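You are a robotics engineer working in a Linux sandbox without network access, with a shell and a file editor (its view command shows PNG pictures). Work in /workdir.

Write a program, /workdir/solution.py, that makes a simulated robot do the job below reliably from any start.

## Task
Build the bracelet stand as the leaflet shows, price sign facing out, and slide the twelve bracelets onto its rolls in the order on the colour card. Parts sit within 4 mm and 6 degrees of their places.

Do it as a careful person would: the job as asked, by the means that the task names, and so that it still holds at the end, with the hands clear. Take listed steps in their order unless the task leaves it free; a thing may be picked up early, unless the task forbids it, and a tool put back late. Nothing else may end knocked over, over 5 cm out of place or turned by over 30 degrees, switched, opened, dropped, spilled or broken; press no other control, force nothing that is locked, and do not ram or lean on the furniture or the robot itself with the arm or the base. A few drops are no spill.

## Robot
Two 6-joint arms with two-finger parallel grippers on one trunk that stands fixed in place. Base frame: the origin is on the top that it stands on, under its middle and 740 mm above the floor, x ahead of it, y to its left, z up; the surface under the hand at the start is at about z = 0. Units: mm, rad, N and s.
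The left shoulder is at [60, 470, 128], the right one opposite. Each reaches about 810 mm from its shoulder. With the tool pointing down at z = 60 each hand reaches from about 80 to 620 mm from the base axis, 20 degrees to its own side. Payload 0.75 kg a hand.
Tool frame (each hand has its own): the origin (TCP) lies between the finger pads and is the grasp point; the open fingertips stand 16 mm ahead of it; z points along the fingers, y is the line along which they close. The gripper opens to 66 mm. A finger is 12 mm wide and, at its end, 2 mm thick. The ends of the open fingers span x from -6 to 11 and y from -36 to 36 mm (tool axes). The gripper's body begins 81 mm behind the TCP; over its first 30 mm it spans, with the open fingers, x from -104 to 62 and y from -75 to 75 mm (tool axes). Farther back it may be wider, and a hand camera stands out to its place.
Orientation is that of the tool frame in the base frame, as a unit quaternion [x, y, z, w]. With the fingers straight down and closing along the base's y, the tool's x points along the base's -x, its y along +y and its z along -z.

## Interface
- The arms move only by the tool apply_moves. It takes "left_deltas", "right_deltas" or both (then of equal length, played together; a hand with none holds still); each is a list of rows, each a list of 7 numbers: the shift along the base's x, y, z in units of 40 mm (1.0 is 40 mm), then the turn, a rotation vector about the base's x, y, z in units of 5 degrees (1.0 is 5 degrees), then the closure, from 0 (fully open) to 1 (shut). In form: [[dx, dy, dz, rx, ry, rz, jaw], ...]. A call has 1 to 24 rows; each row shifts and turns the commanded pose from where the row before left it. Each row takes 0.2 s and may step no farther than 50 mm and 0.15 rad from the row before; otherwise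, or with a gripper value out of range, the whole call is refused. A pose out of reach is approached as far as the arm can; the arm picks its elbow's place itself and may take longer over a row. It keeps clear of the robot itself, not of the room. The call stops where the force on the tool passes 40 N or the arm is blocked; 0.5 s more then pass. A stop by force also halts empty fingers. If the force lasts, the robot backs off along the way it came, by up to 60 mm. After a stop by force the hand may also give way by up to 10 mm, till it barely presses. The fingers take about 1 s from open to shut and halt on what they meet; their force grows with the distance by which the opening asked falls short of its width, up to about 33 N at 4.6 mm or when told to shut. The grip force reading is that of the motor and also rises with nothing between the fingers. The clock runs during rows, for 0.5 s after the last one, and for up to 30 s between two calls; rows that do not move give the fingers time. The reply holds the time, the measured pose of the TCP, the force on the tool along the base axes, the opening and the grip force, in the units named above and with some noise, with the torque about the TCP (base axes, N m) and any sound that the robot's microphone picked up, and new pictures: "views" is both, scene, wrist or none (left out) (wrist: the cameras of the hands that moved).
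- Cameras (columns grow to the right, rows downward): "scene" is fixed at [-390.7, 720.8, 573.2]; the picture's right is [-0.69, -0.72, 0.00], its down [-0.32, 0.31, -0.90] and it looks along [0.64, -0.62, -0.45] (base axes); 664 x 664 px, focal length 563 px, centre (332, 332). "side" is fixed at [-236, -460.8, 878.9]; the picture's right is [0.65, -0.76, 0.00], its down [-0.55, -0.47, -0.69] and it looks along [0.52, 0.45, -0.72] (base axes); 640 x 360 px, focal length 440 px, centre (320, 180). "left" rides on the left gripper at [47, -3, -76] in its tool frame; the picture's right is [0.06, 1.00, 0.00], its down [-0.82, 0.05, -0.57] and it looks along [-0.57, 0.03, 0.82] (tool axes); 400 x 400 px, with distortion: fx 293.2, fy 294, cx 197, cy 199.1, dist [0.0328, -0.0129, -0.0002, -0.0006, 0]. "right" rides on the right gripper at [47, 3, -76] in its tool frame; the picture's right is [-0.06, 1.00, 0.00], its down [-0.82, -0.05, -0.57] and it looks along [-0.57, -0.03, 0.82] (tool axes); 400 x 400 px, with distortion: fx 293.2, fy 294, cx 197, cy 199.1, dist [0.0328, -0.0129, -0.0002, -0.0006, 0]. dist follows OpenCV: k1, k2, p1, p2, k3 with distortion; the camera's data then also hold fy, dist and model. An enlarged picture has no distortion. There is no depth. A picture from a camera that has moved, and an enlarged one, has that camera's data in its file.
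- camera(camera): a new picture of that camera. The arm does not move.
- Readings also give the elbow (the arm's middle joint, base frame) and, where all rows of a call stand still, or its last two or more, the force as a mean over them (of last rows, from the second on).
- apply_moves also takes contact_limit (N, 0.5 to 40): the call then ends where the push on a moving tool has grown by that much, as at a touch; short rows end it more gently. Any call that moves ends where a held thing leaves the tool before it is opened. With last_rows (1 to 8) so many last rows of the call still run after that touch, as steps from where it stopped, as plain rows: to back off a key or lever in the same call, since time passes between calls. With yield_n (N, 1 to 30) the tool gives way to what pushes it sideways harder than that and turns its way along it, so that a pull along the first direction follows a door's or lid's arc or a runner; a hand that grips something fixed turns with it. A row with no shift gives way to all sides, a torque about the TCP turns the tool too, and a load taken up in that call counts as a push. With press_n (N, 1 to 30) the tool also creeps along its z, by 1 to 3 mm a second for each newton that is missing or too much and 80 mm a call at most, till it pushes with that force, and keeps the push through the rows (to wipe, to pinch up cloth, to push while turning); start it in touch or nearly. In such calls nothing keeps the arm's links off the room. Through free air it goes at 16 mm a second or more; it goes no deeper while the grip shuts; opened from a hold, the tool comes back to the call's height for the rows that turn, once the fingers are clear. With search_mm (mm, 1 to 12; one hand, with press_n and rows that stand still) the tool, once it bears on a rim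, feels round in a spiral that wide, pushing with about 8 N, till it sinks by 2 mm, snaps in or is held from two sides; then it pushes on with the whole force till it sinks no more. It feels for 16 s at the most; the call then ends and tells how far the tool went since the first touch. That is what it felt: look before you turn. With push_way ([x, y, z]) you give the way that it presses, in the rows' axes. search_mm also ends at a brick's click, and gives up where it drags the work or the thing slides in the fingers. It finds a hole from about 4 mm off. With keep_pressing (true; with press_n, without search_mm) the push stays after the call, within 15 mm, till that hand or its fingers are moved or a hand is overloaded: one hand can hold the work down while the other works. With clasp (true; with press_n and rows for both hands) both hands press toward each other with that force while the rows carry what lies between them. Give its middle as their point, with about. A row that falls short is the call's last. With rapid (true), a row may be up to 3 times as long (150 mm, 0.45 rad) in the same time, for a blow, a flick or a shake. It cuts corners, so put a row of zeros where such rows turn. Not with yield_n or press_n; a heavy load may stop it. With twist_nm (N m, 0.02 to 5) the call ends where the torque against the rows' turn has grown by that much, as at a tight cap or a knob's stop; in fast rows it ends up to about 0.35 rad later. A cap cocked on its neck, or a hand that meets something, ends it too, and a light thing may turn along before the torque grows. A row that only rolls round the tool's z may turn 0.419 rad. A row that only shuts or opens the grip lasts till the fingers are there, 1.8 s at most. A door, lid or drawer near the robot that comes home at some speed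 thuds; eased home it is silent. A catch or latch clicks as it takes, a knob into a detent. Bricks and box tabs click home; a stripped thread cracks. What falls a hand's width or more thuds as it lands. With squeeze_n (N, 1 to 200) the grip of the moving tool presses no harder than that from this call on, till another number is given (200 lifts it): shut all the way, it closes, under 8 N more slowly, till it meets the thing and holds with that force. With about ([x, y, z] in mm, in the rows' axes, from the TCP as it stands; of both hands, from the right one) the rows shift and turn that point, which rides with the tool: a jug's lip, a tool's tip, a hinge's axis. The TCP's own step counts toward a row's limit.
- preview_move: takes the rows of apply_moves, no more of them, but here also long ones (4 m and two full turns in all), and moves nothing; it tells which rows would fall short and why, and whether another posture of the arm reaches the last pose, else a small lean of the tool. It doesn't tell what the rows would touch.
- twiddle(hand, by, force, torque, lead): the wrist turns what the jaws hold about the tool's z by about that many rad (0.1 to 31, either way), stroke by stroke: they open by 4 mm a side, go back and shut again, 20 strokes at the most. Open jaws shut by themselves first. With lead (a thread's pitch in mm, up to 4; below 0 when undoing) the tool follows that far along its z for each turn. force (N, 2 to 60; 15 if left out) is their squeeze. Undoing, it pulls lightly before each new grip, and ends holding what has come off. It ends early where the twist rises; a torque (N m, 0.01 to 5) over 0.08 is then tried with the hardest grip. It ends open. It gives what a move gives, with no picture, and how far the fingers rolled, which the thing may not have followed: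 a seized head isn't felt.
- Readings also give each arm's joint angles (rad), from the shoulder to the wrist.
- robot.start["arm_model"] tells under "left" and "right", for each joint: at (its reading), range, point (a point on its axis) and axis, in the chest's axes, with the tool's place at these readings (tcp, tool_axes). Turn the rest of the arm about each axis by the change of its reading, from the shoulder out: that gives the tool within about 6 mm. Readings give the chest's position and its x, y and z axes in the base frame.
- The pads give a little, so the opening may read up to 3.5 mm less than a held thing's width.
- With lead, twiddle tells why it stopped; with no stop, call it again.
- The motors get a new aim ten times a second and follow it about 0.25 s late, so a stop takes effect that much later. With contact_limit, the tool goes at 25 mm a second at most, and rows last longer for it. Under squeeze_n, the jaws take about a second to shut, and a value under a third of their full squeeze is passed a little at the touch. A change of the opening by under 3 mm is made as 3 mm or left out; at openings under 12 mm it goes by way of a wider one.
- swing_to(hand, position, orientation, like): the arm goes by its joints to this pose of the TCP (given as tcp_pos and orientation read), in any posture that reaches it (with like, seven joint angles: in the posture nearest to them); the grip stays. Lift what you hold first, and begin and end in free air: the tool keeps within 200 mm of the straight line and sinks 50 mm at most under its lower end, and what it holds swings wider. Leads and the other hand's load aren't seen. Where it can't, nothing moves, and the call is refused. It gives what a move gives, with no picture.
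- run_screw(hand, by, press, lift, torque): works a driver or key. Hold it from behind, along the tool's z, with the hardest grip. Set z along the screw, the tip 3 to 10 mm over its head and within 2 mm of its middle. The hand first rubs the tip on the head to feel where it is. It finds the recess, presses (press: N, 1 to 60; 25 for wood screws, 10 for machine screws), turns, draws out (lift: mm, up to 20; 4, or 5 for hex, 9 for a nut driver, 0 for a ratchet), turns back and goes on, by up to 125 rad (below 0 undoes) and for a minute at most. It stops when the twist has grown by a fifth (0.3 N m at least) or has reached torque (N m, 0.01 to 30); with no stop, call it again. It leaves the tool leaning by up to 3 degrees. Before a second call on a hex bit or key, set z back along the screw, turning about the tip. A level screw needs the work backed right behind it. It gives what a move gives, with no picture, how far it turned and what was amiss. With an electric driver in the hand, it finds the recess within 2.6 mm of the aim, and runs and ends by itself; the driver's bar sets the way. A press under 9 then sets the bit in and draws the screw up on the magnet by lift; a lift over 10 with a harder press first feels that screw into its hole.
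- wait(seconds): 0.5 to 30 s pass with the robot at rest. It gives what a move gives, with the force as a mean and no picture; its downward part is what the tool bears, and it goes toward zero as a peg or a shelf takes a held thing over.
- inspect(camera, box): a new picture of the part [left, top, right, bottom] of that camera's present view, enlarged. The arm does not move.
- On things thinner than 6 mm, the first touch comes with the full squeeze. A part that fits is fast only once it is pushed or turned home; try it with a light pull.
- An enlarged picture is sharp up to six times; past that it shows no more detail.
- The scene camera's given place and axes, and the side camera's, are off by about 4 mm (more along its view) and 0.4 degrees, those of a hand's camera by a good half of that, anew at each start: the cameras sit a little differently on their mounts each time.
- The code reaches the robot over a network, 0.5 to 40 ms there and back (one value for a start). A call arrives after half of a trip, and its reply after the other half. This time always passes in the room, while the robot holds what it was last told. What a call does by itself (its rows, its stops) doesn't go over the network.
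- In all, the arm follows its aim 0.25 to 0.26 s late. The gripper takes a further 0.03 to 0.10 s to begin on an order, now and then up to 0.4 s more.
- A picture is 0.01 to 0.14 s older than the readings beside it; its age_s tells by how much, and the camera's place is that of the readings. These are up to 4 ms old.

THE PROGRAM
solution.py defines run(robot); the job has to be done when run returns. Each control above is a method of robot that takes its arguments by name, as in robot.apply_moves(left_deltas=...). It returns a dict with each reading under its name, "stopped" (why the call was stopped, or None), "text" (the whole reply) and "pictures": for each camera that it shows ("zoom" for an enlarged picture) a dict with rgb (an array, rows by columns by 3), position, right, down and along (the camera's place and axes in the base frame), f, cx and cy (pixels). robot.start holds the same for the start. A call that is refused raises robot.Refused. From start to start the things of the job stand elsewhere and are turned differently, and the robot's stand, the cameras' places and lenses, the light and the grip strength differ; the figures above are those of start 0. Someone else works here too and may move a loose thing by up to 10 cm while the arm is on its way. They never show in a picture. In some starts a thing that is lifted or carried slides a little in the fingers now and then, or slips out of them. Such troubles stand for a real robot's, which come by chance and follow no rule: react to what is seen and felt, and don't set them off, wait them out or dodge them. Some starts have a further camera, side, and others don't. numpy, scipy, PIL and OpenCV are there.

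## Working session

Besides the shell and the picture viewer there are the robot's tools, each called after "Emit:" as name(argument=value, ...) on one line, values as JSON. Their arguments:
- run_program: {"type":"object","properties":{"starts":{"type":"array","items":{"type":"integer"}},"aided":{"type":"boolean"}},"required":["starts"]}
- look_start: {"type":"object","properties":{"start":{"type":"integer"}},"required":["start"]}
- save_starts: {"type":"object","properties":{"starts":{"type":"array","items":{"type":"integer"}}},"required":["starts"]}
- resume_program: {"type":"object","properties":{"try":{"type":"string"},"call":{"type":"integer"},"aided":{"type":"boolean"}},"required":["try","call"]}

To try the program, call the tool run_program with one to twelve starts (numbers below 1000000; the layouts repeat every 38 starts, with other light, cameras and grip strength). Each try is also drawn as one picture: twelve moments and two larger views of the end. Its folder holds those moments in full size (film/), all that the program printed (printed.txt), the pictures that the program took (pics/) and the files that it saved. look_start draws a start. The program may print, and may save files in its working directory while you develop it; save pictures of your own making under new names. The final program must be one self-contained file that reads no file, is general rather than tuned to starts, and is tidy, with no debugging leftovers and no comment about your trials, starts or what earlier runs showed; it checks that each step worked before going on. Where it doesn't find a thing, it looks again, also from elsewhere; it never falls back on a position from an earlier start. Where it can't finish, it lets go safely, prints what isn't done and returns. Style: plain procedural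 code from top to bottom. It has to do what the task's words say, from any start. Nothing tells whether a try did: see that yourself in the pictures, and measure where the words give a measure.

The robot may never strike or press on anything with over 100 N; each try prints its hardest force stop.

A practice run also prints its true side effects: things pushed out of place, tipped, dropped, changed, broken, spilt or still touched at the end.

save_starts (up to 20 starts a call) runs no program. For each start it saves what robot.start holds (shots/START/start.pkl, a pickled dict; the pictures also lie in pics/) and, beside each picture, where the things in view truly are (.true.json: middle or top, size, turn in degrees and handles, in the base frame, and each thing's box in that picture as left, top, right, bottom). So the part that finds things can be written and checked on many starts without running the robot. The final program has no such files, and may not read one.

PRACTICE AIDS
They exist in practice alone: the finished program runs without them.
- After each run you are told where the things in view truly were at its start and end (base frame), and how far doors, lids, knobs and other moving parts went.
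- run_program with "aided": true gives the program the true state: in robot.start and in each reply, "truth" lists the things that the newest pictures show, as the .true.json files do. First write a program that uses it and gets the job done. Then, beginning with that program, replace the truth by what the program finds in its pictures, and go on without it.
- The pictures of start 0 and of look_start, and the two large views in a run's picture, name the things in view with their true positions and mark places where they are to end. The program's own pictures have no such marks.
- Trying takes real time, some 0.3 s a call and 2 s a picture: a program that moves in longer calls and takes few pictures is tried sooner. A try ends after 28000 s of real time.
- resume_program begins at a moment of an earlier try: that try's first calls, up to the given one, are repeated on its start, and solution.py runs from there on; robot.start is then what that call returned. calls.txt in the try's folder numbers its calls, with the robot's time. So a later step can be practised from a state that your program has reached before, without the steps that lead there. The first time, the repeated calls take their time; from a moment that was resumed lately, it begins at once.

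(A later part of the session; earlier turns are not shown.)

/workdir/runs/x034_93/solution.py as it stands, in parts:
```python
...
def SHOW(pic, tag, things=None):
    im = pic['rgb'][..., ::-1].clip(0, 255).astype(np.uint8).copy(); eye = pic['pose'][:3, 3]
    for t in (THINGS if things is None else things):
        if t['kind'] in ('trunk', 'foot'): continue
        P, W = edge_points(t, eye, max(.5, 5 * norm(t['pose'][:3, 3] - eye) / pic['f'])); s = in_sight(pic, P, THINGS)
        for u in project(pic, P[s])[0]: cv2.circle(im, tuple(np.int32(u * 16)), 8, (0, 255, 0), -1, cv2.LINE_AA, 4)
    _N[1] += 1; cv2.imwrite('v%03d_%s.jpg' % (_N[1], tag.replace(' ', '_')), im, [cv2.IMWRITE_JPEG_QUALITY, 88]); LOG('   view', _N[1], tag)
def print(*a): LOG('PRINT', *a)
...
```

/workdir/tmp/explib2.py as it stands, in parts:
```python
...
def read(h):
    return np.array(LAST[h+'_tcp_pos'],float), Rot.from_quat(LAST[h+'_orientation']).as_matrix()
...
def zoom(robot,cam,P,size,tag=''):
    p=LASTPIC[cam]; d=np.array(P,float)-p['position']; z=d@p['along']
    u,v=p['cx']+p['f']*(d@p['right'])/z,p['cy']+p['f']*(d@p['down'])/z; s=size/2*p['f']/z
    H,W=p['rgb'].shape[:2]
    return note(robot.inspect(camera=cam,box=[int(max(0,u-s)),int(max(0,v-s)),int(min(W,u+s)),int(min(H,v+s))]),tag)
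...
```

```bash
cd /workdir; sed -n 1541,2100p solution.py
```

```text
# The stages by which a peg is worked into its socket, as cocked takes them.
DIPS = [(-3.5, 1, 2.5, 0), (-4, 1, 0.5, 0.7), (-4.5, 1, -1.5, -0.7), (-5, 1, -3, 0.9), (-5.5, 0.8, -3.5, -0.9),
        (-6.5, 0.6, -3.5, 0.9), (-8.5, 0.3, -2.5, -0.7), (-12, 0, 0, 0)]
# Along a roll: the bracelets' places from left to right, where one is held before it goes on, and just after.
STATIONS = (-72, -50, -28, 28, 50, 72)
ENTRY = 122
ROLL_END = 78
HANG = BORE - 18
SKEW_ALLOWED = 1.6 * DEG
TURN_ALLOWED = {'short post': 8, 'tall post': 8, 'sign': 5, 'roll': 2.5, 'bracelet': 4}


def place_for(job):
    """Where a job's part belongs, and the way from there out into the open."""
    base = the('base')['pose']
    if job['kind'] in PEGS:
        return base @ frame((0, SOCKETS[job['kind']], 15 - DEPTH + PEGS[job['kind']][2])), LIFT
    seat = job['on']['part']
    if job['kind'] == 'roll':
        top = apply(seat['pose'], [(PEGS[seat['kind']][2] - TENON + 21) * Z])[0]
        return frame(top - base[:3, 3]) @ base, LIFT
    centre = seat['pose'][:3, 3] + job['station'] * base[:3, 0]
    return frame(centre - base[:3, 3]) @ base, (np.sign(job['station']) * ENTRY - job['station']) * base[:3, 0]


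def misplacement(thing, job):
    """By how many mm and degrees a thing is off its place."""
    place, _ = place_for(job)
    if thing['kind'] == 'bracelet':
        offset = apply(inv(place), [thing['pose'][:3, 3] + HANG * Z])[0]
        return norm(offset * (1, 1, 0.3)), np.arccos(min(1, abs(thing['pose'][:3, 0] @ place[:3, 0]))) / DEG
    steps = difference(place @ SYMMETRY[thing['kind']], thing['pose'])
    return norm(steps[0, :3]), norm(steps[:, 3:], axis=1).min() / DEG


def true_up(job):
    """Draws a fitted part toward its place, for its joint has less play than the pictures have doubt."""
    if 'on' in job:
        true_up(job['on'])
    set_pose(job['part'], frame(0.6 * (place_for(job)[0] - job['part']['pose'])[:3, 3]) @ job['part']['pose'])


def check_hold(thing, before, place, carry):
    """Starts afresh if a thing is found to have turned far in the hand, or so that the hand has no room at its place."""
    cost = effort(thing['hand'], tool_for(thing, place[None]), thing['width'], carry, all_but(thing), leeway=2)
    if norm(difference(before, thing['pose'])[3:]) > 8 * DEG or cost[0] == np.inf:
        raise Setback('the %s has slid in the hand' % name_of(thing))


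def lower(thing, goal, slack, speed=3):
    """Moves a held thing to a pose, and checks that nothing holds it up."""
    move(thing['hand'], tool_for(thing, goal), speed=speed)
    if thing['pose'][2, 3] - goal[2, 3] > slack:
        ease(thing['hand'])
        raise Setback('the %s does not go in' % name_of(thing))


def cocked(place, half, corner, height, share=1, inward=2.5, wiggle=0):
    """The pose of a peg that leans, by a share, so that one corner of its foot leads. That corner is
    a height above the socket's rim and moved inward from the socket's corner; wiggle twists the foot by some mm."""
    lean = np.arctan(1.4 / half[:2]) * corner * share
    tip = np.r_[corner, -1] * half
    return (place @ frame(tip + np.r_[-inward * corner, DEPTH + height], (-lean[1], lean[0], 0)) @ frame(-tip)
            @ turn(Z, wiggle / half[0]))


def set_peg(thing, job):
    """Dips one corner of a post or the sign into its socket, wiggles it into the socket's corner and rights it."""
    hand, half, place = thing['hand'], PEGS[thing['kind']], easiest(thing, *place_for(job))
    leaning = tool_for(thing, np.array([cocked(place, half, corner, 0) for corner in CORNERS]))
    costs = effort(hand, leaning, thing['width'], 25 * Z, all_but(thing), leeway=1).clip(max=99) - joint_room(inverse(hand, leaning))
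    corner = CORNERS[np.argmin(costs + 2 * (np.arange(4) != RANDOM.integers(4)) * (job['tries'] > 1))]

    def tool_at(*stage):
        return tool_for(thing, cocked(place, half, corner, *stage))

    travel(hand, inverse(hand, tool_at(22)))
    before, stand = thing['pose'], [the('base')] + framework()
    label_in_view = thing['kind'] == 'sign' and (inv(thing['grip']) @ thing['eye'])[1, 3] < -45
    in_own_view = label_in_view and job['tries'] % 3 and sight_held(thing, stand, 2.5, 5)
    if not in_own_view and not measure(other(hand), [thing]):
        raise Setback('the %s does not show in the hand' % name_of(thing))
    check_hold(thing, before, place, LIFT)
    move(hand, tool_at(11), speed=6)
    WAY_OUT[hand] = frame(15 * Z) @ tool_pose(hand)
    settle(hand, tool_at(3), -Z, 1.5)
    move(hand, *[tool_at(*stage) for stage in DIPS], speed=2.5, in_touch=True)
    if thing['pose'][2, 3] - place[2, 3] > DEPTH - 3.5:
        raise Setback('the %s does not go in' % name_of(thing))
    WAY_OUT[hand] = tool_for(thing, frame(LIFT) @ place)
    for height, slack in ((6, 7), (1, 6)):
        lower(thing, frame(height * Z) @ place, slack)
    if in_own_view and not (sight_held(thing, stand, 2) and misplacement(thing, job)[0] < 6):
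        raise Setback('the %s does not show in its socket' % name_of(thing))
    let_go(thing)
    thing['pose'] = place
    return measure(hand, [thing])


def set_roll(roll, job):
    """Lowers a roll onto the tenon of its post."""
    hand, post = roll['hand'], job['on']['part']
    way_round = inv(place_for(job)[0]) @ easiest(roll, *place_for(job))
    travel(hand, inverse(hand, tool_for(roll, frame((TENON + 22) * Z) @ place_for(job)[0] @ way_round)))
    before = roll['pose']
    if not measure(other(hand), [post, roll]):
        raise Setback('the roll and its post do not show')
    place = place_for(job)[0] @ way_round
    check_hold(roll, before, place, LIFT)
    move(hand, tool_for(roll, frame((TENON + 11) * Z) @ place), speed=6)
    WAY_OUT[hand] = tool_for(roll, frame(LIFT) @ place)
    settle(hand, tool_for(roll, frame((TENON + 5) * Z) @ place), -Z, 1.2)
    for height, slack in ((TENON, 12), (TENON - 4, 9), (TENON - 8, 6.5), (4, 7), (0.5, 6)):
        lower(roll, frame(height * Z) @ place, slack)
    let_go(roll)
    roll['pose'] = place
    return measure(hand, [post, roll])


def skew(roll):
    """The angle by which a roll's heading differs from the base's."""
    return (place_of(roll['pose'])[2] - place_of(the('base')['pose'])[2] + np.pi / 2) % np.pi - np.pi / 2


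def thread(ring, job):
    """Slides a bracelet along its roll without touching it, and hangs it at its place."""
    hand, roll, station = ring['hand'], job['on']['part'], abs(job['station'])
    stand = [roll, the('base')] + [thing for thing in framework() if thing['kind'] in PEGS]
    place, carry = place_for(job)
    place, outward = easiest(ring, place, carry), unit(carry)

    def on_roll(along, height=0):
        swing = motion_about(roll['pose'][:3, 3], np.r_[np.zeros(5), skew(roll)])
        return swing @ frame((along - station) * outward + height * Z) @ place

    def slide(start, end):
        for along in np.linspace(start, end, int((start - end) / 15) + 2)[1:]:
            move(hand, tool_for(ring, on_roll(along)), speed=6)
            if norm(difference(on_roll(along), ring['pose'])[:3]) > HANG:
                raise Setback('the %s does not go onto the roll' % name_of(ring))

    def sight(*spreads):
        shown = sight_held(ring, stand, *spreads)
        check_hold(ring, on_roll(ENTRY), place, carry)
        return shown

    def check_roll():
        roll['lost'] = not measure(other(hand), [roll])
        if roll['lost']:
            raise Setback('the roll does not show on its post')
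        true_up(job['on'])

    travel(hand, inverse(hand, tool_for(ring, on_roll(ENTRY))))
    if job['tries'] > 1 or job['station'] == STATIONS[-1]:
        check_roll()
    if not sight(5) and not measure(other(hand), [ring]):
        raise Setback('the %s does not show in the hand' % name_of(ring))
    check_hold(ring, on_roll(ENTRY), place, carry)
    move(hand, tool_for(ring, on_roll(ENTRY - 4)), speed=8)
    WAY_OUT[hand] = tool_for(ring, on_roll(ENTRY))
    settle(hand, tool_for(ring, on_roll(ENTRY - 10)), -outward, 3)
    slide(ENTRY - 10, ROLL_END)
    sight(2, 5)
    for _ in range(3):
        if abs(skew(roll)) > SKEW_ALLOWED:
            aside = -np.sign(skew(roll)) * HANG * np.cross(Z, outward)
            for _ in range(2):
                move(hand, tool_for(ring, frame((ROLL_END - station) * outward + aside) @ place), speed=2)
            move(hand, tool_for(ring, frame(-0.8 * aside) @ ring['pose']), speed=3)
            check_roll()
            WAY_OUT[hand] = tool_for(ring, on_roll(ENTRY))
            sight(2, 5)
    if station < max(STATIONS):
        slide(ROLL_END, station + 8)
        sight(2, 5)
    for _ in range(5):
        move(hand, tool_for(ring, on_roll(station, 3 - HANG)), speed=3)
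        if abs(difference(on_roll(station), ring['pose'])[:3] @ outward) < 0.8:
            break
    let_go(ring)
    ring.update(pose=on_roll(station, -HANG), on=roll)
    return measure(hand, [ring])


def landings(thing, job):
    """Where on the stand a part may have come to rest."""
    place, carry = place_for(job)
    if norm((thing['pose'] - place)[:2, 3]) > norm(carry) + 40:
        return []
    if thing['kind'] == 'bracelet':
        return [frame(unit(carry) * step - HANG * Z) @ place for step in np.arange(0, 92 - abs(job['station']), 8)]
    return [place]


def fetch(job):
    """Takes the job's part, or the handier of two alike, so that it can be brought to its place."""
    place, carry = place_for(job)
    parts = [thing for thing in THINGS if (thing['kind'], thing['colour']) == (job['kind'], job['colour']) and not thing['fitted']]
    if not parts:
        return take_stock([], [(job['kind'], job['colour'])])
    _, hand, thing, _ = best_plan([job['part']] if 'part' in job else parts, LIFT, place, carry)
    job['part'] = thing
    on_stand = misplacement(thing, job)[0] < norm(carry) - 20
    if not on_stand:
        locate(thing, hand)
    lift = carry + HANG * Z if on_stand else LIFT
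    _, hand, _, option = best_plan([thing], lift, place, carry)
    if option is None:
        return shift(thing, lift, lambda leeway: best_plan([thing], LIFT, place, carry, leeway)[3])
    take(hand, thing, option, lift)


def advance(job):
    """Does what comes next for a job. Tells whether the pictures show its part in its place."""
    thing = job.get('part')
    if thing and thing['lost']:
        search(thing, landings(thing, job))
        if misplacement(thing, job)[0] < 15:
            thing['lost'] = True
            thing['lost'] = not measure(free_hand(thing['pose'][:3, 3]), [thing])
            if thing['lost']:
                return False
    if not (thing and thing['hand']):
        if thing:
            off, turned = misplacement(thing, job)
            leeway = 0.3 * np.clip(job['tries'] - 1, 0, 4)
            thing['fitted'] = off < 2.5 + leeway and turned < TURN_ALLOWED[thing['kind']] + leeway
            if thing['fitted']:
                if thing['kind'] != 'bracelet':
                    true_up(job)
                return True
        fetch(job)
    elif easiest(thing, *place_for(job)) is None or job['tries'] >= job['regripped'] + 3:
        job['regripped'] = job['tries']
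        shift(thing, LIFT, lambda leeway: best_plan([thing], LIFT, *place_for(job), leeway)[3])
    else:
        job['tries'] += 1
        thing['lost'] = not {'roll': set_roll, 'bracelet': thread}.get(job['kind'], set_peg)(thing, job)
    return False


def plan_jobs(colours):
    """The steps of the leaflet. The bracelets go on from the middle outward, on each side in turn."""
    jobs = []
    for level, kind in enumerate(('short post', 'tall post')):
        post = {'kind': kind}
        roll = {'kind': 'roll', 'on': post}
        jobs += [post, roll] + [{'kind': 'bracelet', 'colour': colours[6 * level + k], 'on': roll, 'station': STATIONS[k]}
                                for k in (2, 3, 1, 4, 0, 5)]
    jobs.append({'kind': 'sign'})
    for job in jobs:
        job.update(colour=job.get('colour'), tries=0, regripped=0)
    return jobs


# ---------------------------------------------------------------- bringing the base within reach

# The base is too heavy to lift; it is drawn along by a wall between one of its openings and its edge.
# For each wall: its middle, the way outward and its thickness.
WALLS = ([((0, 90.9, 12), Y, 28.2), ((0, -99.4, 12), -Y, 11.2)]
         + [((side * 40.9, y, 12), side * X, 58.2) for side in (-1, 1) for y in (-35, 65)])
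FOOTPRINT = np.array([(x, y, -5) for x in np.linspace(-70, 70, 9) for y in np.linspace(-105, 105, 13)
                      if abs(x) == 70 or abs(y) == 105])
FRICTION_RADIUS = 100
HANDY_PLACE = np.array([350, 0])
AWKWARD = 3.2
HEMMED_IN = 6


def awkwardness(pose):
    """The effort of the hardest step, were the stand built with its base at a pose."""
    base, worst = the('base'), 0
    home, base['pose'] = base['pose'], pose
    things = [thing for thing in THINGS if thing['kind'] not in PUT_DOWN or thing['kind'] == 'tall post']
    for job in plan_jobs(COLOURS * 2):
        place, carry = place_for(job)
        things = [thing for thing in things if thing['kind'] != job['kind'] or 'hand' not in thing]
        if abs(job.get('station', 0)) < 30:
            costs, usual = [], [option for option in GRASPS[job['kind']] if option['dislike'] < 2.5 and fits(job['kind'], option)
                                and (job['kind'] in PEGS or abs((RESTS[job['kind']][0] @ option['pose'])[2, 2]) > 0.65)]
            for width in {option['width'] for option in usual}:
                options = [option for option in usual if option['width'] == width]
                tools = (place @ SYMMETRY[job['kind']])[:, None] @ np.array([option['pose'] for option in options])
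                costs += [(effort(hand, tools.reshape(-1, 4, 4), width, carry, things).reshape(tools.shape[:2])
                           + [option['dislike'] for option in options]).min() for hand in HANDS]
            worst = max(worst, min(*costs, 20))
        job['part'] = {'kind': job['kind'], 'pose': place}
        things.append(job['part'])
    base['pose'] = home
    return worst


def remoteness(poses):
    """A rough measure of how far the base is from lying handy, with its front where a wrist can get to."""
    front = apply(poses, [-175 * Y])[..., 0, :2]
    reach = np.min([norm(front - SHOULDER[hand][:2], axis=-1) for hand in HANDS], 0)
    return norm(poses[..., :2, 3] - HANDY_PLACE, axis=-1) / 100 + (reach - 520).clip(0) / 30


def tow_paths(point, outward, count):
    """Poses of the base while a point of it is drawn along random lines with one bend, and the rest trails behind."""
    poses = [np.tile(the('base')['pose'], (count, 1, 1))]
    angles, bends = np.cumsum(RANDOM.normal(0, (0.7, 1), (count, 2)), 1), RANDOM.integers(4, 24, count)
    for row in range(18):
        ways = 20 * (poses[0] @ turn(Z, np.where(2 * row < bends, *angles.T)))[:, :3, :3] @ outward
        pins = apply(poses[-1], [point])[:, 0]
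        levers = pins - poses[-1][:, :3, 3]
        swings = np.cross(levers, ways) * Z / ((levers ** 2).sum(1, keepdims=True) + FRICTION_RADIUS ** 2)
        poses.append(motion_about(pins, np.c_[ways, swings]) @ poses[-1])
    return np.stack(poses, 1)


def brushes(paths, thing):
    """For each pose of the paths, whether the base has come too close to a thing by then."""
    room = distance_to(thing, apply(paths, FOOTPRINT)).min(-1)
    return np.minimum.accumulate(room, -1) < np.minimum(18 if thing['kind'] in PUT_DOWN else 12, room[..., :1] - 2)


def tow_grasp(poses, point, outward, width):
    """Cost, hand and grasp for holding a wall of the base along a path."""
    things = [thing for thing in all_but(the('base')) if not brushes(poses, thing)[-1]]
    options = [grasp(point, side * outward, -Z, tilt, 10, width, abs(tilt) / 60) for side in (-1, 1) for tilt in range(-40, 41, 10)]
    return min(((effort(hand, poses @ option['pose'], width, 0 * Z, things).max() + option['dislike'], hand, option)
                for hand in HANDS for option in options), key=lambda way: way[0])


def plan_tow():
    """The best way to draw the base to where the stand is easier to build, or None if it is as well left."""
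    base, candidates = the('base'), []
    awkward = awkwardness(base['pose'])
    if awkward < AWKWARD:
        return None
    for wall in WALLS:
        if tow_grasp(base['pose'][None], *wall)[0] < np.inf:
            paths = tow_paths(*wall[:2], 400)
            trouble = 0.5 + 0.03 * np.arange(paths.shape[1])
            for thing in all_but(base):
                trouble = trouble + brushes(paths, thing) * (0.15 if thing['kind'] in ('bracelet', 'roll', 'sign') else 99)
            rough = trouble + remoteness(paths)
            candidates += [(rough[k, end], trouble[k, end], paths[k, :end + 1], wall) for k, end in enumerate(rough.argmin(1))]
    best, tried = (awkward + 0.3 * remoteness(base['pose']), None), [base['pose']]
    for _, trouble, poses, wall in sorted(candidates, key=lambda candidate: candidate[0]):
        if len(tried) < 40 and norm(difference(np.array(tried), poses[-1]) * np.repeat([1, 120], 3), axis=1).min() > 18:
            tried.append(poses[-1])
            cost, hand, option = tow_grasp(poses, *wall)
            cost = trouble + 0.2 * cost + 0.3 * remoteness(poses[-1])
            if cost < best[0] - 1:
                cost += awkwardness(poses[-1])
                best = min(best, (cost, (hand, option, poses)), key=lambda plan: plan[0])
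    return best[1]


def tow(hand, option, poses):
    """Draws the base along a path; the soft arm is aimed ahead by as much as it lags."""
    base, lead = the('base'), np.zeros(3)
    try:
        take(hand, base, option, 0 * Z)
        tools = tool_for(base, poses[1:] @ inv(poses[0]) @ base['pose'])
        for tool in [*tools, tools[-1], tools[-1]]:
            move(hand, frame(lead) @ tool, speed=7, in_touch=True)
            lead += 0.7 * difference(tool_pose(hand), tool)[:3] * (1, 1, 0)
            lead /= max(norm(lead) / 50, 1)
    finally:
        base['lost'] = True
        if base['hand']:
            ease(hand)
            let_go(base)


def hemming(thing, base_pose):
    """How awkward it is to take a thing from where it lies, now and once the stand has been built."""
    costs = []
    for stand in ([], [{'kind': 'built stand', 'pose': base_pose, 'hand': None}]):
        THINGS.extend(stand)
        costs.append(min(best_grasp(hand, thing, LIFT, thing['pose'], LIFT, 0)[0] for hand in HANDS))
    THINGS.pop()
    return costs


def put_aside(thing, base_pose):
    if not thing['hand']:
        locate(thing, free_hand(thing['pose'][:3, 3]))
    shift(thing, LIFT, lambda leeway: hemming(thing, base_pose)[1] < HEMMED_IN + leeway)


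def find_lost():
    for thing in THINGS:
        if thing['lost']:
            search(thing)


def make_room(task):
    """Does what comes next to bring the base within easy reach. Tells whether it can stay where it is."""
    find_lost()
    held = [thing for thing in THINGS if thing['hand']]
    if not held and (not KEEP_FREE or task['round'] % 7 == 0):
        KEEP_FREE.clear()
        task['plan'] = plan_tow() if task['tows'] < 5 else None
        if task['plan'] is None:
            return True
        KEEP_FREE.extend({'kind': 'base', 'pose': pose} for pose in task['plan'][2])
    blocking = held or [thing for thing in THINGS if thing['kind'] in PUT_DOWN and brushes(task['plan'][2], thing)[-1]]
    if blocking:
        put_aside(blocking[0], task['plan'][2][-1])
    else:
        KEEP_FREE.clear()
        task['tows'] += 1
        tow(*task['plan'])
    return False


def keep_in_reach(task):
    """Moves a part that the stand would hem in. Tells whether it can stay where it is."""
    find_lost()
    thing = task['part']
    if not thing['hand']:
        now, later = hemming(thing, the('base')['pose'])
        if later < max(HEMMED_IN, now + 1.5):
            return True
    put_aside(thing, the('base')['pose'])
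    return True


# ---------------------------------------------------------------- the job

def read_card():
    """The bracelets' colours from left to right, for the lower roll and then the upper one."""
    card, pictures, votes = the('card'), [], np.zeros((len(CARD_BARS), len(COLOURS)))
    spots = np.array(CARD_BARS)[:, None] + RANDOM.uniform(-1, 1, (20, 3)) * (4, 0, 10) - 1.5 * Y
    hand = free_hand(card['pose'][:3, 3])
    for _ in range(5):
        view_things(hand, [(apply(card['pose'], spots.reshape(-1, 3)), None)], (300, 360), (35, 50), pictures)
        pictures.append(look(hand))
        if not refit(card, pictures[-1:], (10, 10, 3, 1, 1, 4)):
            pose = find('card', pictures[-1:], known=all_but(card))
            if pose is None:
                continue
            card['pose'] = pose
        for vote, points in zip(votes, apply(card['pose'], spots)):
            pixels = project(pictures[-1], points[in_sight(pictures[-1], points, all_but(card))])[0]
            vote += [pixel_values(paint(pictures[-1], colour), pixels).sum() / len(points) for colour in COLOURS]
        colours, ranked = [COLOURS[k] for k in votes.argmax(1)], np.sort(votes)
        if sorted(colours) == sorted(COLOURS * 2) and (ranked[:, -1] > 2 * ranked[:, -2] + 0.3).all():
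            return colours
    raise Setback('the colour card cannot be read')


def stand_clear():
    """Puts down what the hands still hold, if need be just as it hangs in them, and takes them away from the work."""
    recover()
    KEEP_FREE.clear()
    for hand in HANDS:
        thing = held_by(hand)
        for rests in (PUT_DOWN[thing['kind']], [frame(-thing['pose'][:3, 3] * (1, 1, 0)) @ thing['pose']]) if thing else ():
            for spot in free_spots(thing, np.array(rests))[:60]:
                try:
                    if thing['hand'] and easiest(thing, spot, LIFT) is not None:
                        put_down(thing, spot)
                except Setback:
                    recover()
        try:
            go_home(hand)
        except Setback as setback:
            print('Not done:', setback)


def run(robot):
    global ROBOT
    ROBOT = robot
    READINGS.update({name: value for name, value in robot.start.items() if name.startswith(HANDS)})
    jobs = []
    try:
        take_stock(get_bearings(), STOCK)
        jobs = plan_jobs(read_card())
        if not persist(make_room, {'tows': 0}):
            stand_clear()
        for thing in THINGS:
            if thing['kind'] in ('roll', 'bracelet', 'sign') and not persist(keep_in_reach, {'part': thing}, patience=2):
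                stand_clear()
        for job in jobs:
            if not persist(advance, job):
                raise Setback('the %s could not be fitted' % name_of(job))
        print('The stand is built.')
    except Setback as setback:
        undone = [name_of(job) for job in jobs if not job.get('part', {}).get('fitted')]
        print('Stopped: %s. Not done: %s.' % (setback, ', '.join(undone) or 'the whole job'))
    stand_clear()
```

```bash
cd /workdir; ls; ls tmp | grep -i "leaf\|card"; ls runs | head -20; ls -la runs/001*/pics 2>/dev/null | head -40
```

```text
pics
runs
shots
solution.py
src
start0
tmp
002_start0
003_start1
004_start1
004_start13
004_start14
005_start0
006_start0
006_start12
006_start13
006_start17
006_start2
006_start43
006_start49
006_start56
006_start9
007_start13
008_start0
008_start12
008_start17
008_start2
```

```bash
cd /workdir; ls runs/002_start0 runs/002_start0/pics runs/003_start1/pics | head -80
```

```text
runs/002_start0:
calls.txt
film
film.png
pics
printed.txt
solution.py

runs/002_start0/pics:
000_left.json
000_left.png
000_right.json
000_right.png
000_scene.json
000_scene.png
000_side.json
000_side.png
001_zoom.json
001_zoom.png
002_zoom.json
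002_zoom.png
003_zoom.json
003_zoom.png
004_zoom.json
004_zoom.png
005_zoom.json
005_zoom.png
006_zoom.json
006_zoom.png

runs/003_start1/pics:
000_left.json
000_left.png
000_right.json
000_right.png
000_scene.json
000_scene.png
000_side.json
000_side.png
042_right.json
042_right.png
043_right.json
043_right.png
044_right.json
044_right.png
045_right.json
045_right.png
047_right.json
047_right.png
048_right.json
048_right.png
049_right.json
049_right.png
051_right.json
051_right.png
052_right.json
052_right.png
053_right.json
053_right.png
055_right.json
055_right.png
056_left.json
056_left.png
058_left.json
058_left.png
059_left.json
059_left.png
060_left.json
060_left.png
062_left.json
062_left.png
063_left.json
063_left.png
065_left.json
065_left.png
066_left.json
066_left.png
067_left.json
067_left.png
070_right.json
```

```bash
cd /workdir; python3 -c "
import cv2,numpy as np,glob
fs=sorted(glob.glob('runs/002_start0/pics/*zoom.png'))
t=[cv2.resize(cv2.imread(f),(500,500)) for f in fs]
cv2.imwrite('tmp/o.png',np.vstack([np.hstack(t[:3]),np.hstack(t[3:6])]))"
```

```text
(no output)
```

View /workdir/tmp/o.png

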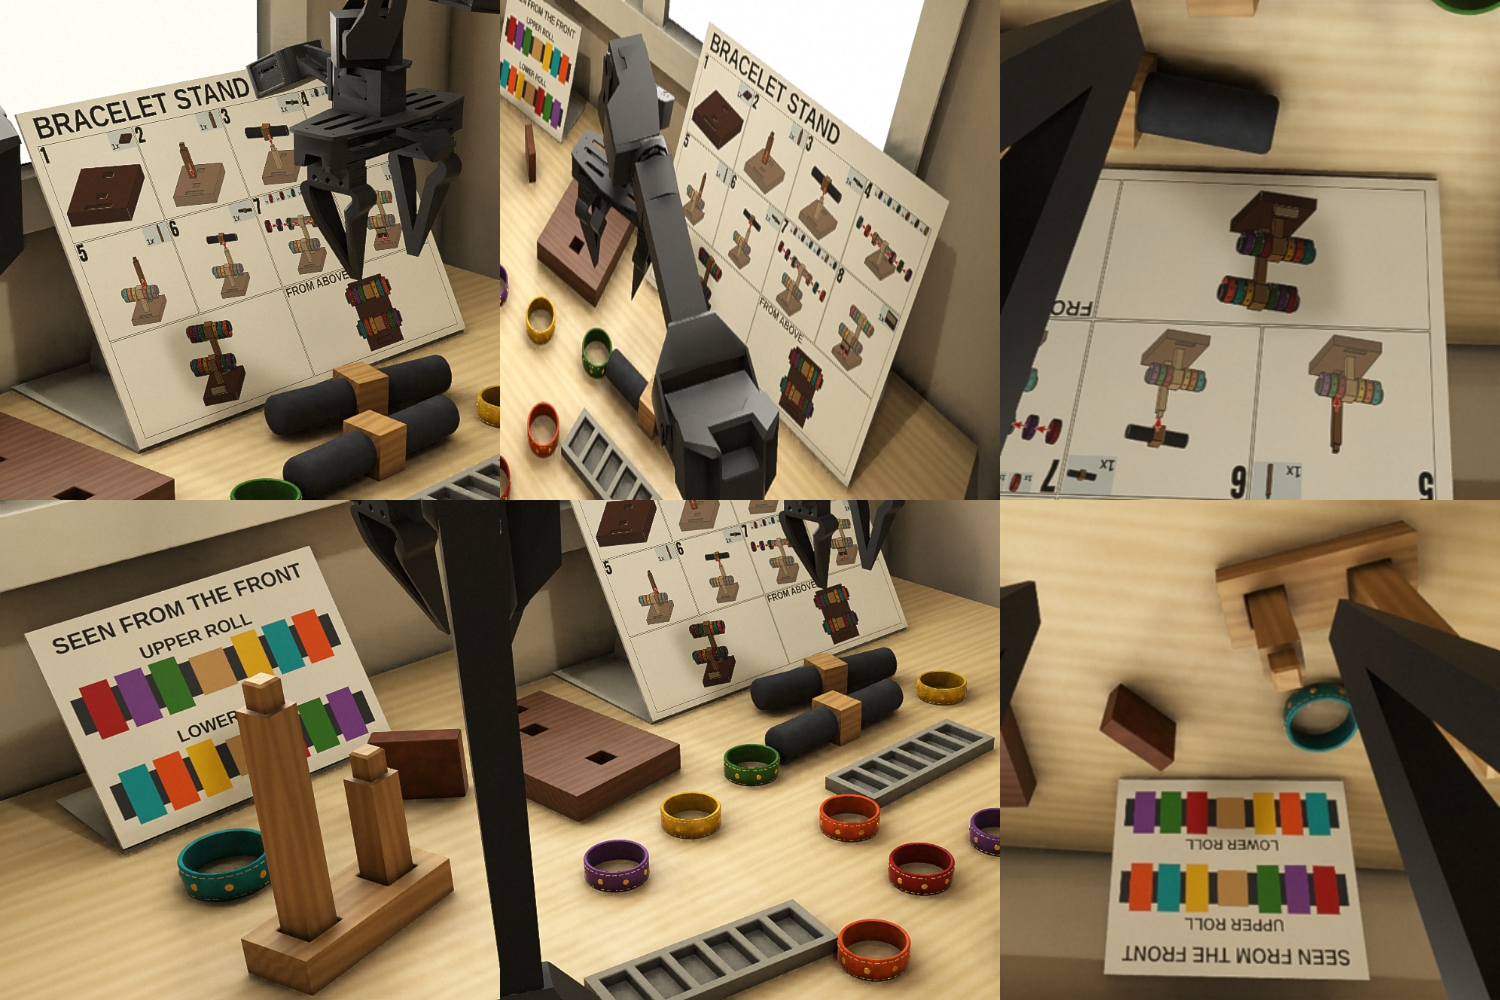

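```bash
cd /workdir; cat > tmp/unused.py <<'E'
import ast,re,collections
s=open('/workdir/solution.py').read(); t=ast.parse(s)
loads=collections.Counter(n.id for n in ast.walk(t) if isinstance(n,ast.Name) and isinstance(n.ctx,ast.Load))
for n in t.body:
    names=[n.name] if isinstance(n,(ast.FunctionDef,ast.ClassDef)) else [m.id for m in ast.walk(n) if isinstance(m,ast.Name) and isinstance(m.ctx,ast.Store)] if isinstance(n,ast.Assign) else [a.asname or a.name for a in n.names] if isinstance(n,(ast.Import,ast.ImportFrom)) else []
    for k in names:
        if not loads[k] and k not in('run','_'): print('unused global',k)
for f in ast.walk(t):
    if isinstance(f,ast.FunctionDef):
        l={n.id for n in ast.walk(f) if isinstance(n,ast.Name) and isinstance(n.ctx,ast.Load)}
        st={n.id for n in ast.walk(f) if isinstance(n,ast.Name) and isinstance(n.ctx,ast.Store)}|{a.arg for a in f.args.args}
        for k in st-l-{'_','ROBOT'}: print('unused local',f.name,k)
import builtins
allst={n.id for n in ast.walk(t) if isinstance(n,ast.Name) and isinstance(n.ctx,ast.Store)}|{n.arg for n in ast.walk(t) if isinstance(n,ast.arg)}|{n.name for n in ast.walk(t) if isinstance(n,(ast.FunctionDef,ast.ClassDef,ast.ExceptHandler))}|{a.asname or a.name for n in ast.walk(t) if isinstance(n,(ast.Import,ast.ImportFrom)) for a in n.names}
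print('undefined',[k for k in loads if k not in allst and not hasattr(builtins,k)])
print('longest',max(map(len,s.splitlines())), 'over 130:',sum(len(l)>130 for l in s.splitlines()))
print(re.findall(r'LOG|SHOW|dump|open\(|truth|pickle',s))
E
python3 tmp/unused.py
```

```text
unused local read_card vote
undefined []
longest 136 over 130: 12
[]
```

Emit:
run_program(starts=[248,249,250,251,252,253,255])

```text
start 248: the program ran to its end; ended at 2303 s after 962 calls; force stops 0; side effects: none; picture: runs/042_start248/film.png
truly, at the start (base frame, mm): weighted stand base middle [378.0, 1.0, 15.0], turned -86.0 degrees; short oak post middle [499.0, 241.0, 57.0], turned -89.0 degrees; velvet roll middle [395.0, -250.0, 21.0], turned -90.0 degrees; studded bracelet middle [515.0, 139.0, 10.0], turned -7.0 degrees; studded bracelet middle [193.0, 291.0, 10.0], turned 175.0 degrees; studded bracelet middle [178.0, 146.0, 10.0], turned -165.0 degrees; studded bracelet middle [251.0, -460.0, 10.0], turned -176.0 degrees; studded bracelet middle [473.0, -127.0, 10.0], turned 53.0 degrees; studded bracelet middle [365.0, -394.0, 10.0], turned -173.0 degrees; tall oak post middle [498.0, 305.0, 95.0], turned -89.0 degrees; velvet roll middle [482.0, -331.0, 21.0], turned -75.0 degrees; studded bracelet middle [324.0, 411.0, 10.0], turned -62.0 degrees; studded bracelet middle [383.0, 126.0, 10.0], turned 1.0 degrees; studded bracelet middle [415.0, 335.0, 10.0], turned -173.0 degrees; studded bracelet middle [348.0, -120.0, 10.0], turned 76.0 degrees; studded bracelet middle [509.0, -195.0, 10.0], turned -52.0 degrees
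truly, at the end (base frame, mm): weighted stand base middle [455.0, -22.0, 15.0], turned -84.0 degrees; short oak post middle [420.0, -26.0, 61.0], turned -173.0 degrees; velvet roll middle [420.0, -26.0, 116.0], turned -82.0 degrees; studded bracelet middle [411.0, 42.0, 109.0], turned 95.0 degrees; studded bracelet middle [413.0, 23.0, 109.0], turned 95.0 degrees; studded bracelet middle [416.0, 1.0, 109.0], turned 98.0 degrees; studded bracelet middle [424.0, -55.0, 109.0], turned -83.0 degrees; studded bracelet middle [427.0, -75.0, 109.0], turned -82.0 degrees; studded bracelet middle [430.0, -97.0, 109.0], turned -83.0 degrees; tall oak post middle [520.0, -15.0, 99.0], turned -83.0 degrees; velvet roll middle [520.0, -15.0, 191.0], turned 97.0 degrees; studded bracelet middle [511.0, 57.0, 184.0], turned 97.0 degrees; studded bracelet middle [514.0, 34.0, 184.0], turned 97.0 degrees; studded bracelet middle [517.0, 12.0, 184.0], turned 96.0 degrees; studded bracelet middle [523.0, -43.0, 184.0], turned -82.0 degrees; studded bracelet middle [526.0, -64.0, 184.0], turned -83.0 degrees
Moving the yellow bracelet to a handier spot.
Trying again: the base is not where it was
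Looking for the base
Trying again: the short post does not go in
Trying again: the short post does not go in
Moving the short post to a handier spot.
Trying again: the short post is out of reach
Moving the roll to a handier spot.
Moving the roll to a handier spot.
Moving the roll to a handier spot.
Moving the roll to a handier spot.
Moving the roll to a handier spot.
Moving the roll to a handier spot.
Trying again: the left hand was stopped
The roll has slipped out.
Looking for the roll
The stand is built.

start 249: the program ran to its end; ended at 1685 s after 698 calls; force stops 0; side effects: none; picture: runs/042_start249/film.png
truly, at the start (base frame, mm): weighted stand base middle [281.0, -6.0, 15.0], turned 42.0 degrees; short oak post middle [462.0, 263.0, 57.0], turned -89.0 degrees; velvet roll middle [369.0, -247.0, 21.0], turned -92.0 degrees; studded bracelet middle [542.0, 295.0, 10.0], turned 58.0 degrees; studded bracelet middle [495.0, 182.0, 10.0], turned -177.0 degrees; studded bracelet middle [210.0, 408.0, 10.0], turned 73.0 degrees; studded bracelet middle [364.0, -444.0, 10.0], turned -168.0 degrees; studded bracelet middle [73.0, -173.0, 10.0], turned -2.0 degrees; studded bracelet middle [495.0, -126.0, 10.0], turned 118.0 degrees; tall oak post middle [461.0, 327.0, 95.0], turned -89.0 degrees; velvet roll middle [472.0, -301.0, 21.0], turned -108.0 degrees; studded bracelet middle [382.0, 383.0, 10.0], turned 149.0 degrees; studded bracelet middle [94.0, 286.0, 10.0], turned -64.0 degrees; studded bracelet middle [191.0, 189.0, 10.0], turned -170.0 degrees; studded bracelet middle [105.0, -265.0, 10.0], turned -149.0 degrees; studded bracelet middle [559.0, -40.0, 10.0], turned -5.0 degrees
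truly, at the end (base frame, mm): weighted stand base middle [281.0, -6.0, 15.0], turned 42.0 degrees; short oak post middle [305.0, -32.0, 61.0], turned 132.0 degrees; velvet roll middle [305.0, -31.0, 116.0], turned -137.0 degrees; studded bracelet middle [273.0, 75.0, 184.0], turned 43.0 degrees; studded bracelet middle [291.0, 92.0, 184.0], turned 43.0 degrees; studded bracelet middle [257.0, 60.0, 184.0], turned 43.0 degrees; studded bracelet middle [184.0, -7.0, 184.0], turned -137.0 degrees; studded bracelet middle [216.0, 22.0, 184.0], turned -137.0 degrees; studded bracelet middle [201.0, 9.0, 184.0], turned -137.0 degrees; tall oak post middle [237.0, 42.0, 99.0], turned -137.0 degrees; velvet roll middle [237.0, 42.0, 191.0], turned -137.0 degrees; studded bracelet middle [326.0, -12.0, 109.0], turned 43.0 degrees; studded bracelet middle [358.0, 18.0, 109.0], turned 43.0 degrees; studded bracelet middle [341.0, 2.0, 109.0], turned 42.0 degrees; studded bracelet middle [284.0, -50.0, 109.0], turned -139.0 degrees; studded bracelet middle [252.0, -80.0, 109.0], turned -138.0 degrees
Moving the sign to a handier spot.
Trying again: the sign is out of reach
Moving the sign to a handier spot.
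Trying again: the sign is out of reach
Moving the sign to a handier spot.
Trying again: the sign is out of reach
Moving the sign to a handier spot.
Trying again: the sign is out of reach
Moving the sign to a handier spot.
Trying again: the fingers do not get to the sign
Moving the sign to a handier spot.
Trying again: the right arm cannot reach
Moving the sign to a handier spot.
The stand is built.

start 250: the program ran to its end; ended at 1509 s after 680 calls; force stops 0; side effects: none; picture: runs/042_start250/film.png
truly, at the start (base frame, mm): weighted stand base middle [395.0, 100.0, 15.0], turned -90.0 degrees; short oak post middle [479.0, 335.0, 57.0], turned -98.0 degrees; velvet roll middle [395.0, -150.0, 21.0], turned -90.0 degrees; studded bracelet middle [393.0, 309.0, 10.0], turned 125.0 degrees; studded bracelet middle [521.0, 233.0, 10.0], turned 124.0 degrees; studded bracelet middle [389.0, 425.0, 10.0], turned 139.0 degrees; studded bracelet middle [326.0, -294.0, 10.0], turned 120.0 degrees; studded bracelet middle [290.0, -195.0, 32.0], turned -90.0 degrees; studded bracelet middle [156.0, -270.0, 10.0], turned 16.0 degrees; tall oak post middle [488.0, 398.0, 95.0], turned -98.0 degrees; velvet roll middle [482.0, -181.0, 21.0], turned -75.0 degrees; studded bracelet middle [128.0, 213.0, 10.0], turned -99.0 degrees; studded bracelet middle [197.0, 322.0, 10.0], turned -66.0 degrees; studded bracelet middle [244.0, 99.0, 10.0], turned -4.0 degrees; studded bracelet middle [470.0, -38.0, 10.0], turned -46.0 degrees; studded bracelet middle [148.0, -40.0, 10.0], turned 92.0 degrees
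truly, at the end (base frame, mm): weighted stand base middle [395.0, 100.0, 15.0], turned -90.0 degrees; short oak post middle [360.0, 100.0, 61.0], turned 180.0 degrees; velvet roll middle [360.0, 100.0, 116.0], turned -90.0 degrees; studded bracelet middle [360.0, 172.0, 109.0], turned 92.0 degrees; studded bracelet middle [360.0, 151.0, 109.0], turned 90.0 degrees; studded bracelet middle [360.0, 128.0, 109.0], turned 90.0 degrees; studded bracelet middle [360.0, 71.0, 109.0], turned -90.0 degrees; studded bracelet middle [360.0, 51.0, 109.0], turned -90.0 degrees; studded bracelet middle [360.0, 30.0, 109.0], turned -90.0 degrees; tall oak post middle [460.0, 100.0, 99.0], turned 90.0 degrees; velvet roll middle [460.0, 100.0, 191.0], turned -89.0 degrees; studded bracelet middle [459.0, 172.0, 184.0], turned 91.0 degrees; studded bracelet middle [459.0, 151.0, 184.0], turned 91.0 degrees; studded bracelet middle [460.0, 127.0, 184.0], turned 91.0 degrees; studded bracelet middle [460.0, 73.0, 184.0], turned -89.0 degrees; studded bracelet middle [460.0, 51.0, 184.0], turned -88.0 degrees
The stand is built.

start 251: the program ran to its end; ended at 1993 s after 867 calls; force stops 0; side effects: none; picture: runs/042_start251/film.png
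truly, at the start (base frame, mm): weighted stand base middle [330.0, -45.0, 15.0], turned 173.0 degrees; short oak post middle [429.0, 190.0, 57.0], turned -94.0 degrees; velvet roll middle [338.0, -271.0, 21.0], turned -99.0 degrees; studded bracelet middle [514.0, 343.0, 10.0], turned 23.0 degrees; studded bracelet middle [479.0, 98.0, 10.0], turned 172.0 degrees; studded bracelet middle [383.0, 115.0, 10.0], turned -30.0 degrees; studded bracelet middle [197.0, -402.0, 28.0], turned -127.0 degrees; studded bracelet middle [240.0, -345.0, 32.0], turned -90.0 degrees; studded bracelet middle [369.0, -473.0, 10.0], turned 87.0 degrees; tall oak post middle [434.0, 254.0, 95.0], turned -94.0 degrees; velvet roll middle [421.0, -304.0, 21.0], turned -97.0 degrees; studded bracelet middle [332.0, 205.0, 10.0], turned 64.0 degrees; studded bracelet middle [309.0, 375.0, 10.0], turned -111.0 degrees; studded bracelet middle [95.0, -42.0, 10.0], turned 0.0 degrees; studded bracelet middle [128.0, -321.0, 10.0], turned -61.0 degrees; studded bracelet middle [149.0, -152.0, 10.0], turned -120.0 degrees
truly, at the end (base frame, mm): weighted stand base middle [320.0, -24.0, 15.0], turned 161.0 degrees; short oak post middle [331.0, 9.0, 61.0], turned 72.0 degrees; velvet roll middle [331.0, 9.0, 116.0], turned -18.0 degrees; studded bracelet middle [254.0, -69.0, 184.0], turned 161.0 degrees; studded bracelet middle [232.0, -62.0, 184.0], turned 161.0 degrees; studded bracelet middle [274.0, -77.0, 184.0], turned 160.0 degrees; studded bracelet middle [305.0, 17.0, 109.0], turned -19.0 degrees; studded bracelet middle [283.0, 25.0, 109.0], turned -19.0 degrees; studded bracelet middle [343.0, -102.0, 184.0], turned -20.0 degrees; tall oak post middle [299.0, -86.0, 99.0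], turned -19.0 degrees; velvet roll middle [299.0, -86.0, 191.0], turned -20.0 degrees; studded bracelet middle [367.0, -110.0, 184.0], turned -19.0 degrees; studded bracelet middle [264.0, 31.0, 109.0], turned 162.0 degrees; studded bracelet middle [324.0, -95.0, 184.0], turned -20.0 degrees; studded bracelet middle [357.0, 0.0, 109.0], turned -18.0 degrees; studded bracelet middle [399.0, -14.0, 109.0], turned -18.0 degrees
Looking for the base
Trying again: the orange bracelet is not where it was
Moving the red bracelet to a handier spot.
Moving the sign to a handier spot.
The stand is built.

start 252: the program ran to its end; ended at 1591 s after 733 calls; force stops 0; side effects: none; picture: runs/042_start252/film.png
truly, at the start (base frame, mm): weighted stand base middle [395.0, 0.0, 15.0], turned -90.0 degrees; short oak post middle [535.0, 248.0, 57.0], turned -70.0 degrees; velvet roll middle [395.0, -250.0, 21.0], turned -90.0 degrees; studded bracelet middle [179.0, 162.0, 10.0], turned 77.0 degrees; studded bracelet middle [418.0, 288.0, 10.0], turned 19.0 degrees; studded bracelet middle [463.0, 415.0, 10.0], turned 86.0 degrees; studded bracelet middle [591.0, 66.0, 10.0], turned 6.0 degrees; studded bracelet middle [118.0, -310.0, 10.0], turned -139.0 degrees; studded bracelet middle [111.0, -127.0, 10.0], turned 104.0 degrees; tall oak post middle [513.0, 308.0, 95.0], turned -70.0 degrees; velvet roll middle [484.0, -215.0, 21.0], turned 105.0 degrees; studded bracelet middle [141.0, 277.0, 10.0], turned -167.0 degrees; studded bracelet middle [354.0, 112.0, 10.0], turned -138.0 degrees; studded bracelet middle [352.0, 252.0, 28.0], turned -175.0 degrees; studded bracelet middle [397.0, -407.0, 10.0], turned 146.0 degrees; studded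 bracelet middle [203.0, -95.0, 10.0], turned 149.0 degrees
truly, at the end (base frame, mm): weighted stand base middle [395.0, 0.0, 15.0], turned -90.0 degrees; short oak post middle [360.0, 0.0, 61.0], turned 180.0 degrees; velvet roll middle [360.0, 0.0, 116.0], turned 89.0 degrees; studded bracelet middle [361.0, 71.0, 109.0], turned 89.0 degrees; studded bracelet middle [361.0, 51.0, 109.0], turned 89.0 degrees; studded bracelet middle [360.0, 29.0, 109.0], turned 90.0 degrees; studded bracelet middle [360.0, -26.0, 109.0], turned 89.0 degrees; studded bracelet middle [360.0, -49.0, 109.0], turned -91.0 degrees; studded bracelet middle [359.0, -71.0, 109.0], turned -91.0 degrees; tall oak post middle [460.0, 0.0, 99.0], turned -90.0 degrees; velvet roll middle [460.0, 0.0, 191.0], turned 91.0 degrees; studded bracelet middle [459.0, 73.0, 184.0], turned 91.0 degrees; studded bracelet middle [459.0, 50.0, 184.0], turned 92.0 degrees; studded bracelet middle [459.0, 27.0, 184.0], turned 91.0 degrees; studded bracelet middle [460.0, -29.0, 184.0], turned -89.0 degrees; studded bracelet middle [460.0, -50.0, 184.0], turned -90.0 degrees
Moving the red bracelet to a handier spot.
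Moving the orange bracelet to a handier spot.
Moving the purple bracelet to a handier spot.
The stand is built.

start 253: the program ran to its end; ended at 1492 s after 667 calls; force stops 0; side effects: none; picture: runs/042_start253/film.png
truly, at the start (base frame, mm): weighted stand base middle [395.0, 0.0, 15.0], turned -90.0 degrees; short oak post middle [476.0, 212.0, 57.0], turned -89.0 degrees; velvet roll middle [363.0, -205.0, 21.0], turned -93.0 degrees; studded bracelet middle [229.0, 50.0, 10.0], turned 138.0 degrees; studded bracelet middle [379.0, 197.0, 10.0], turned 40.0 degrees; studded bracelet middle [170.0, 174.0, 10.0], turned -139.0 degrees; studded bracelet middle [475.0, -232.0, 10.0], turned -151.0 degrees; studded bracelet middle [329.0, -355.0, 28.0], turned -44.0 degrees; studded bracelet middle [326.0, -452.0, 10.0], turned -156.0 degrees; tall oak post middle [475.0, 276.0, 95.0], turned -89.0 degrees; velvet roll middle [206.0, -352.0, 21.0], turned -88.0 degrees; studded bracelet middle [556.0, 185.0, 10.0], turned 132.0 degrees; studded bracelet middle [203.0, 315.0, 10.0], turned -166.0 degrees; studded bracelet middle [515.0, 122.0, 10.0], turned 4.0 degrees; studded bracelet middle [476.0, -123.0, 10.0], turned 140.0 degrees; studded bracelet middle [206.0, -81.0, 10.0], turned 59.0 degrees
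truly, at the end (base frame, mm): weighted stand base middle [395.0, 0.0, 15.0], turned -90.0 degrees; short oak post middle [360.0, 0.0, 61.0], turned -180.0 degrees; velvet roll middle [460.0, 0.0, 191.0], turned -90.0 degrees; studded bracelet middle [360.0, 71.0, 109.0], turned 91.0 degrees; studded bracelet middle [360.0, 51.0, 109.0], turned 91.0 degrees; studded bracelet middle [360.0, 28.0, 109.0], turned 91.0 degrees; studded bracelet middle [360.0, -28.0, 109.0], turned -89.0 degrees; studded bracelet middle [360.0, -50.0, 109.0], turned -90.0 degrees; studded bracelet middle [360.0, -71.0, 109.0], turned -90.0 degrees; tall oak post middle [460.0, 0.0, 99.0], turned -90.0 degrees; velvet roll middle [360.0, 0.0, 116.0], turned 90.0 degrees; studded bracelet middle [459.0, 72.0, 184.0], turned 90.0 degrees; studded bracelet middle [460.0, 49.0, 184.0], turned 89.0 degrees; studded bracelet middle [460.0, 27.0, 184.0], turned 90.0 degrees; studded bracelet middle [460.0, -28.0, 184.0], turned -90.0 degrees; studded bracelet middle [460.0, -49.0, 184.0], turned -91.0 degrees
Moving the green bracelet to a handier spot.
The stand is built.

start 255: the program ran to its end; ended at 1617 s after 745 calls; force stops 0; side effects: none; picture: runs/042_start255/film.png
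truly, at the start (base frame, mm): weighted stand base middle [370.0, -34.0, 15.0], turned 94.0 degrees; short oak post middle [534.0, 195.0, 57.0], turned -90.0 degrees; velvet roll middle [400.0, -229.0, 21.0], turned -87.0 degrees; studded bracelet middle [419.0, 342.0, 10.0], turned 179.0 degrees; studded bracelet middle [448.0, 247.0, 10.0], turned 150.0 degrees; studded bracelet middle [492.0, 97.0, 10.0], turned 66.0 degrees; studded bracelet middle [154.0, -272.0, 10.0], turned -164.0 degrees; studded bracelet middle [209.0, -399.0, 10.0], turned -86.0 degrees; studded bracelet middle [171.0, -129.0, 10.0], turned 111.0 degrees; tall oak post middle [533.0, 259.0, 95.0], turned -90.0 degrees; velvet roll middle [463.0, -248.0, 21.0], turned -89.0 degrees; studded bracelet middle [145.0, 318.0, 10.0], turned -166.0 degrees; studded bracelet middle [134.0, 134.0, 10.0], turned 93.0 degrees; studded bracelet middle [244.0, 99.0, 10.0], turned -61.0 degrees; studded bracelet middle [303.0, -303.0, 32.0], turned -93.0 degrees; studded bracelet middle [310.0, -154.0, 32.0], turned -93.0 degrees
truly, at the end (base frame, mm): weighted stand base middle [287.0, 6.0, 15.0], turned 133.0 degrees; short oak post middle [312.0, 30.0, 61.0], turned 133.0 degrees; velvet roll middle [312.0, 30.0, 116.0], turned 134.0 degrees; studded bracelet middle [206.0, -2.0, 184.0], turned 132.0 degrees; studded bracelet middle [192.0, 14.0, 184.0], turned 132.0 degrees; studded bracelet middle [221.0, -18.0, 184.0], turned 132.0 degrees; studded bracelet middle [288.0, -92.0, 184.0], turned -49.0 degrees; studded bracelet middle [258.0, -59.0, 184.0], turned -49.0 degrees; studded bracelet middle [274.0, -77.0, 184.0], turned -48.0 degrees; tall oak post middle [240.0, -38.0, 99.0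], turned -47.0 degrees; velvet roll middle [240.0, -39.0, 191.0], turned -48.0 degrees; studded bracelet middle [292.0, 51.0, 109.0], turned 134.0 degrees; studded bracelet middle [262.0, 82.0, 109.0], turned 134.0 degrees; studded bracelet middle [278.0, 65.0, 109.0], turned 134.0 degrees; studded bracelet middle [331.0, 10.0, 109.0], turned -46.0 degrees; studded bracelet middle [361.0, -22.0, 109.0], turned -46.0 degrees
Moving the green bracelet to a handier spot.
Looking for the base
Trying again: the roll is not where it was
Trying again: the roll is not where it was
Looking for the roll
The stand is built.
```

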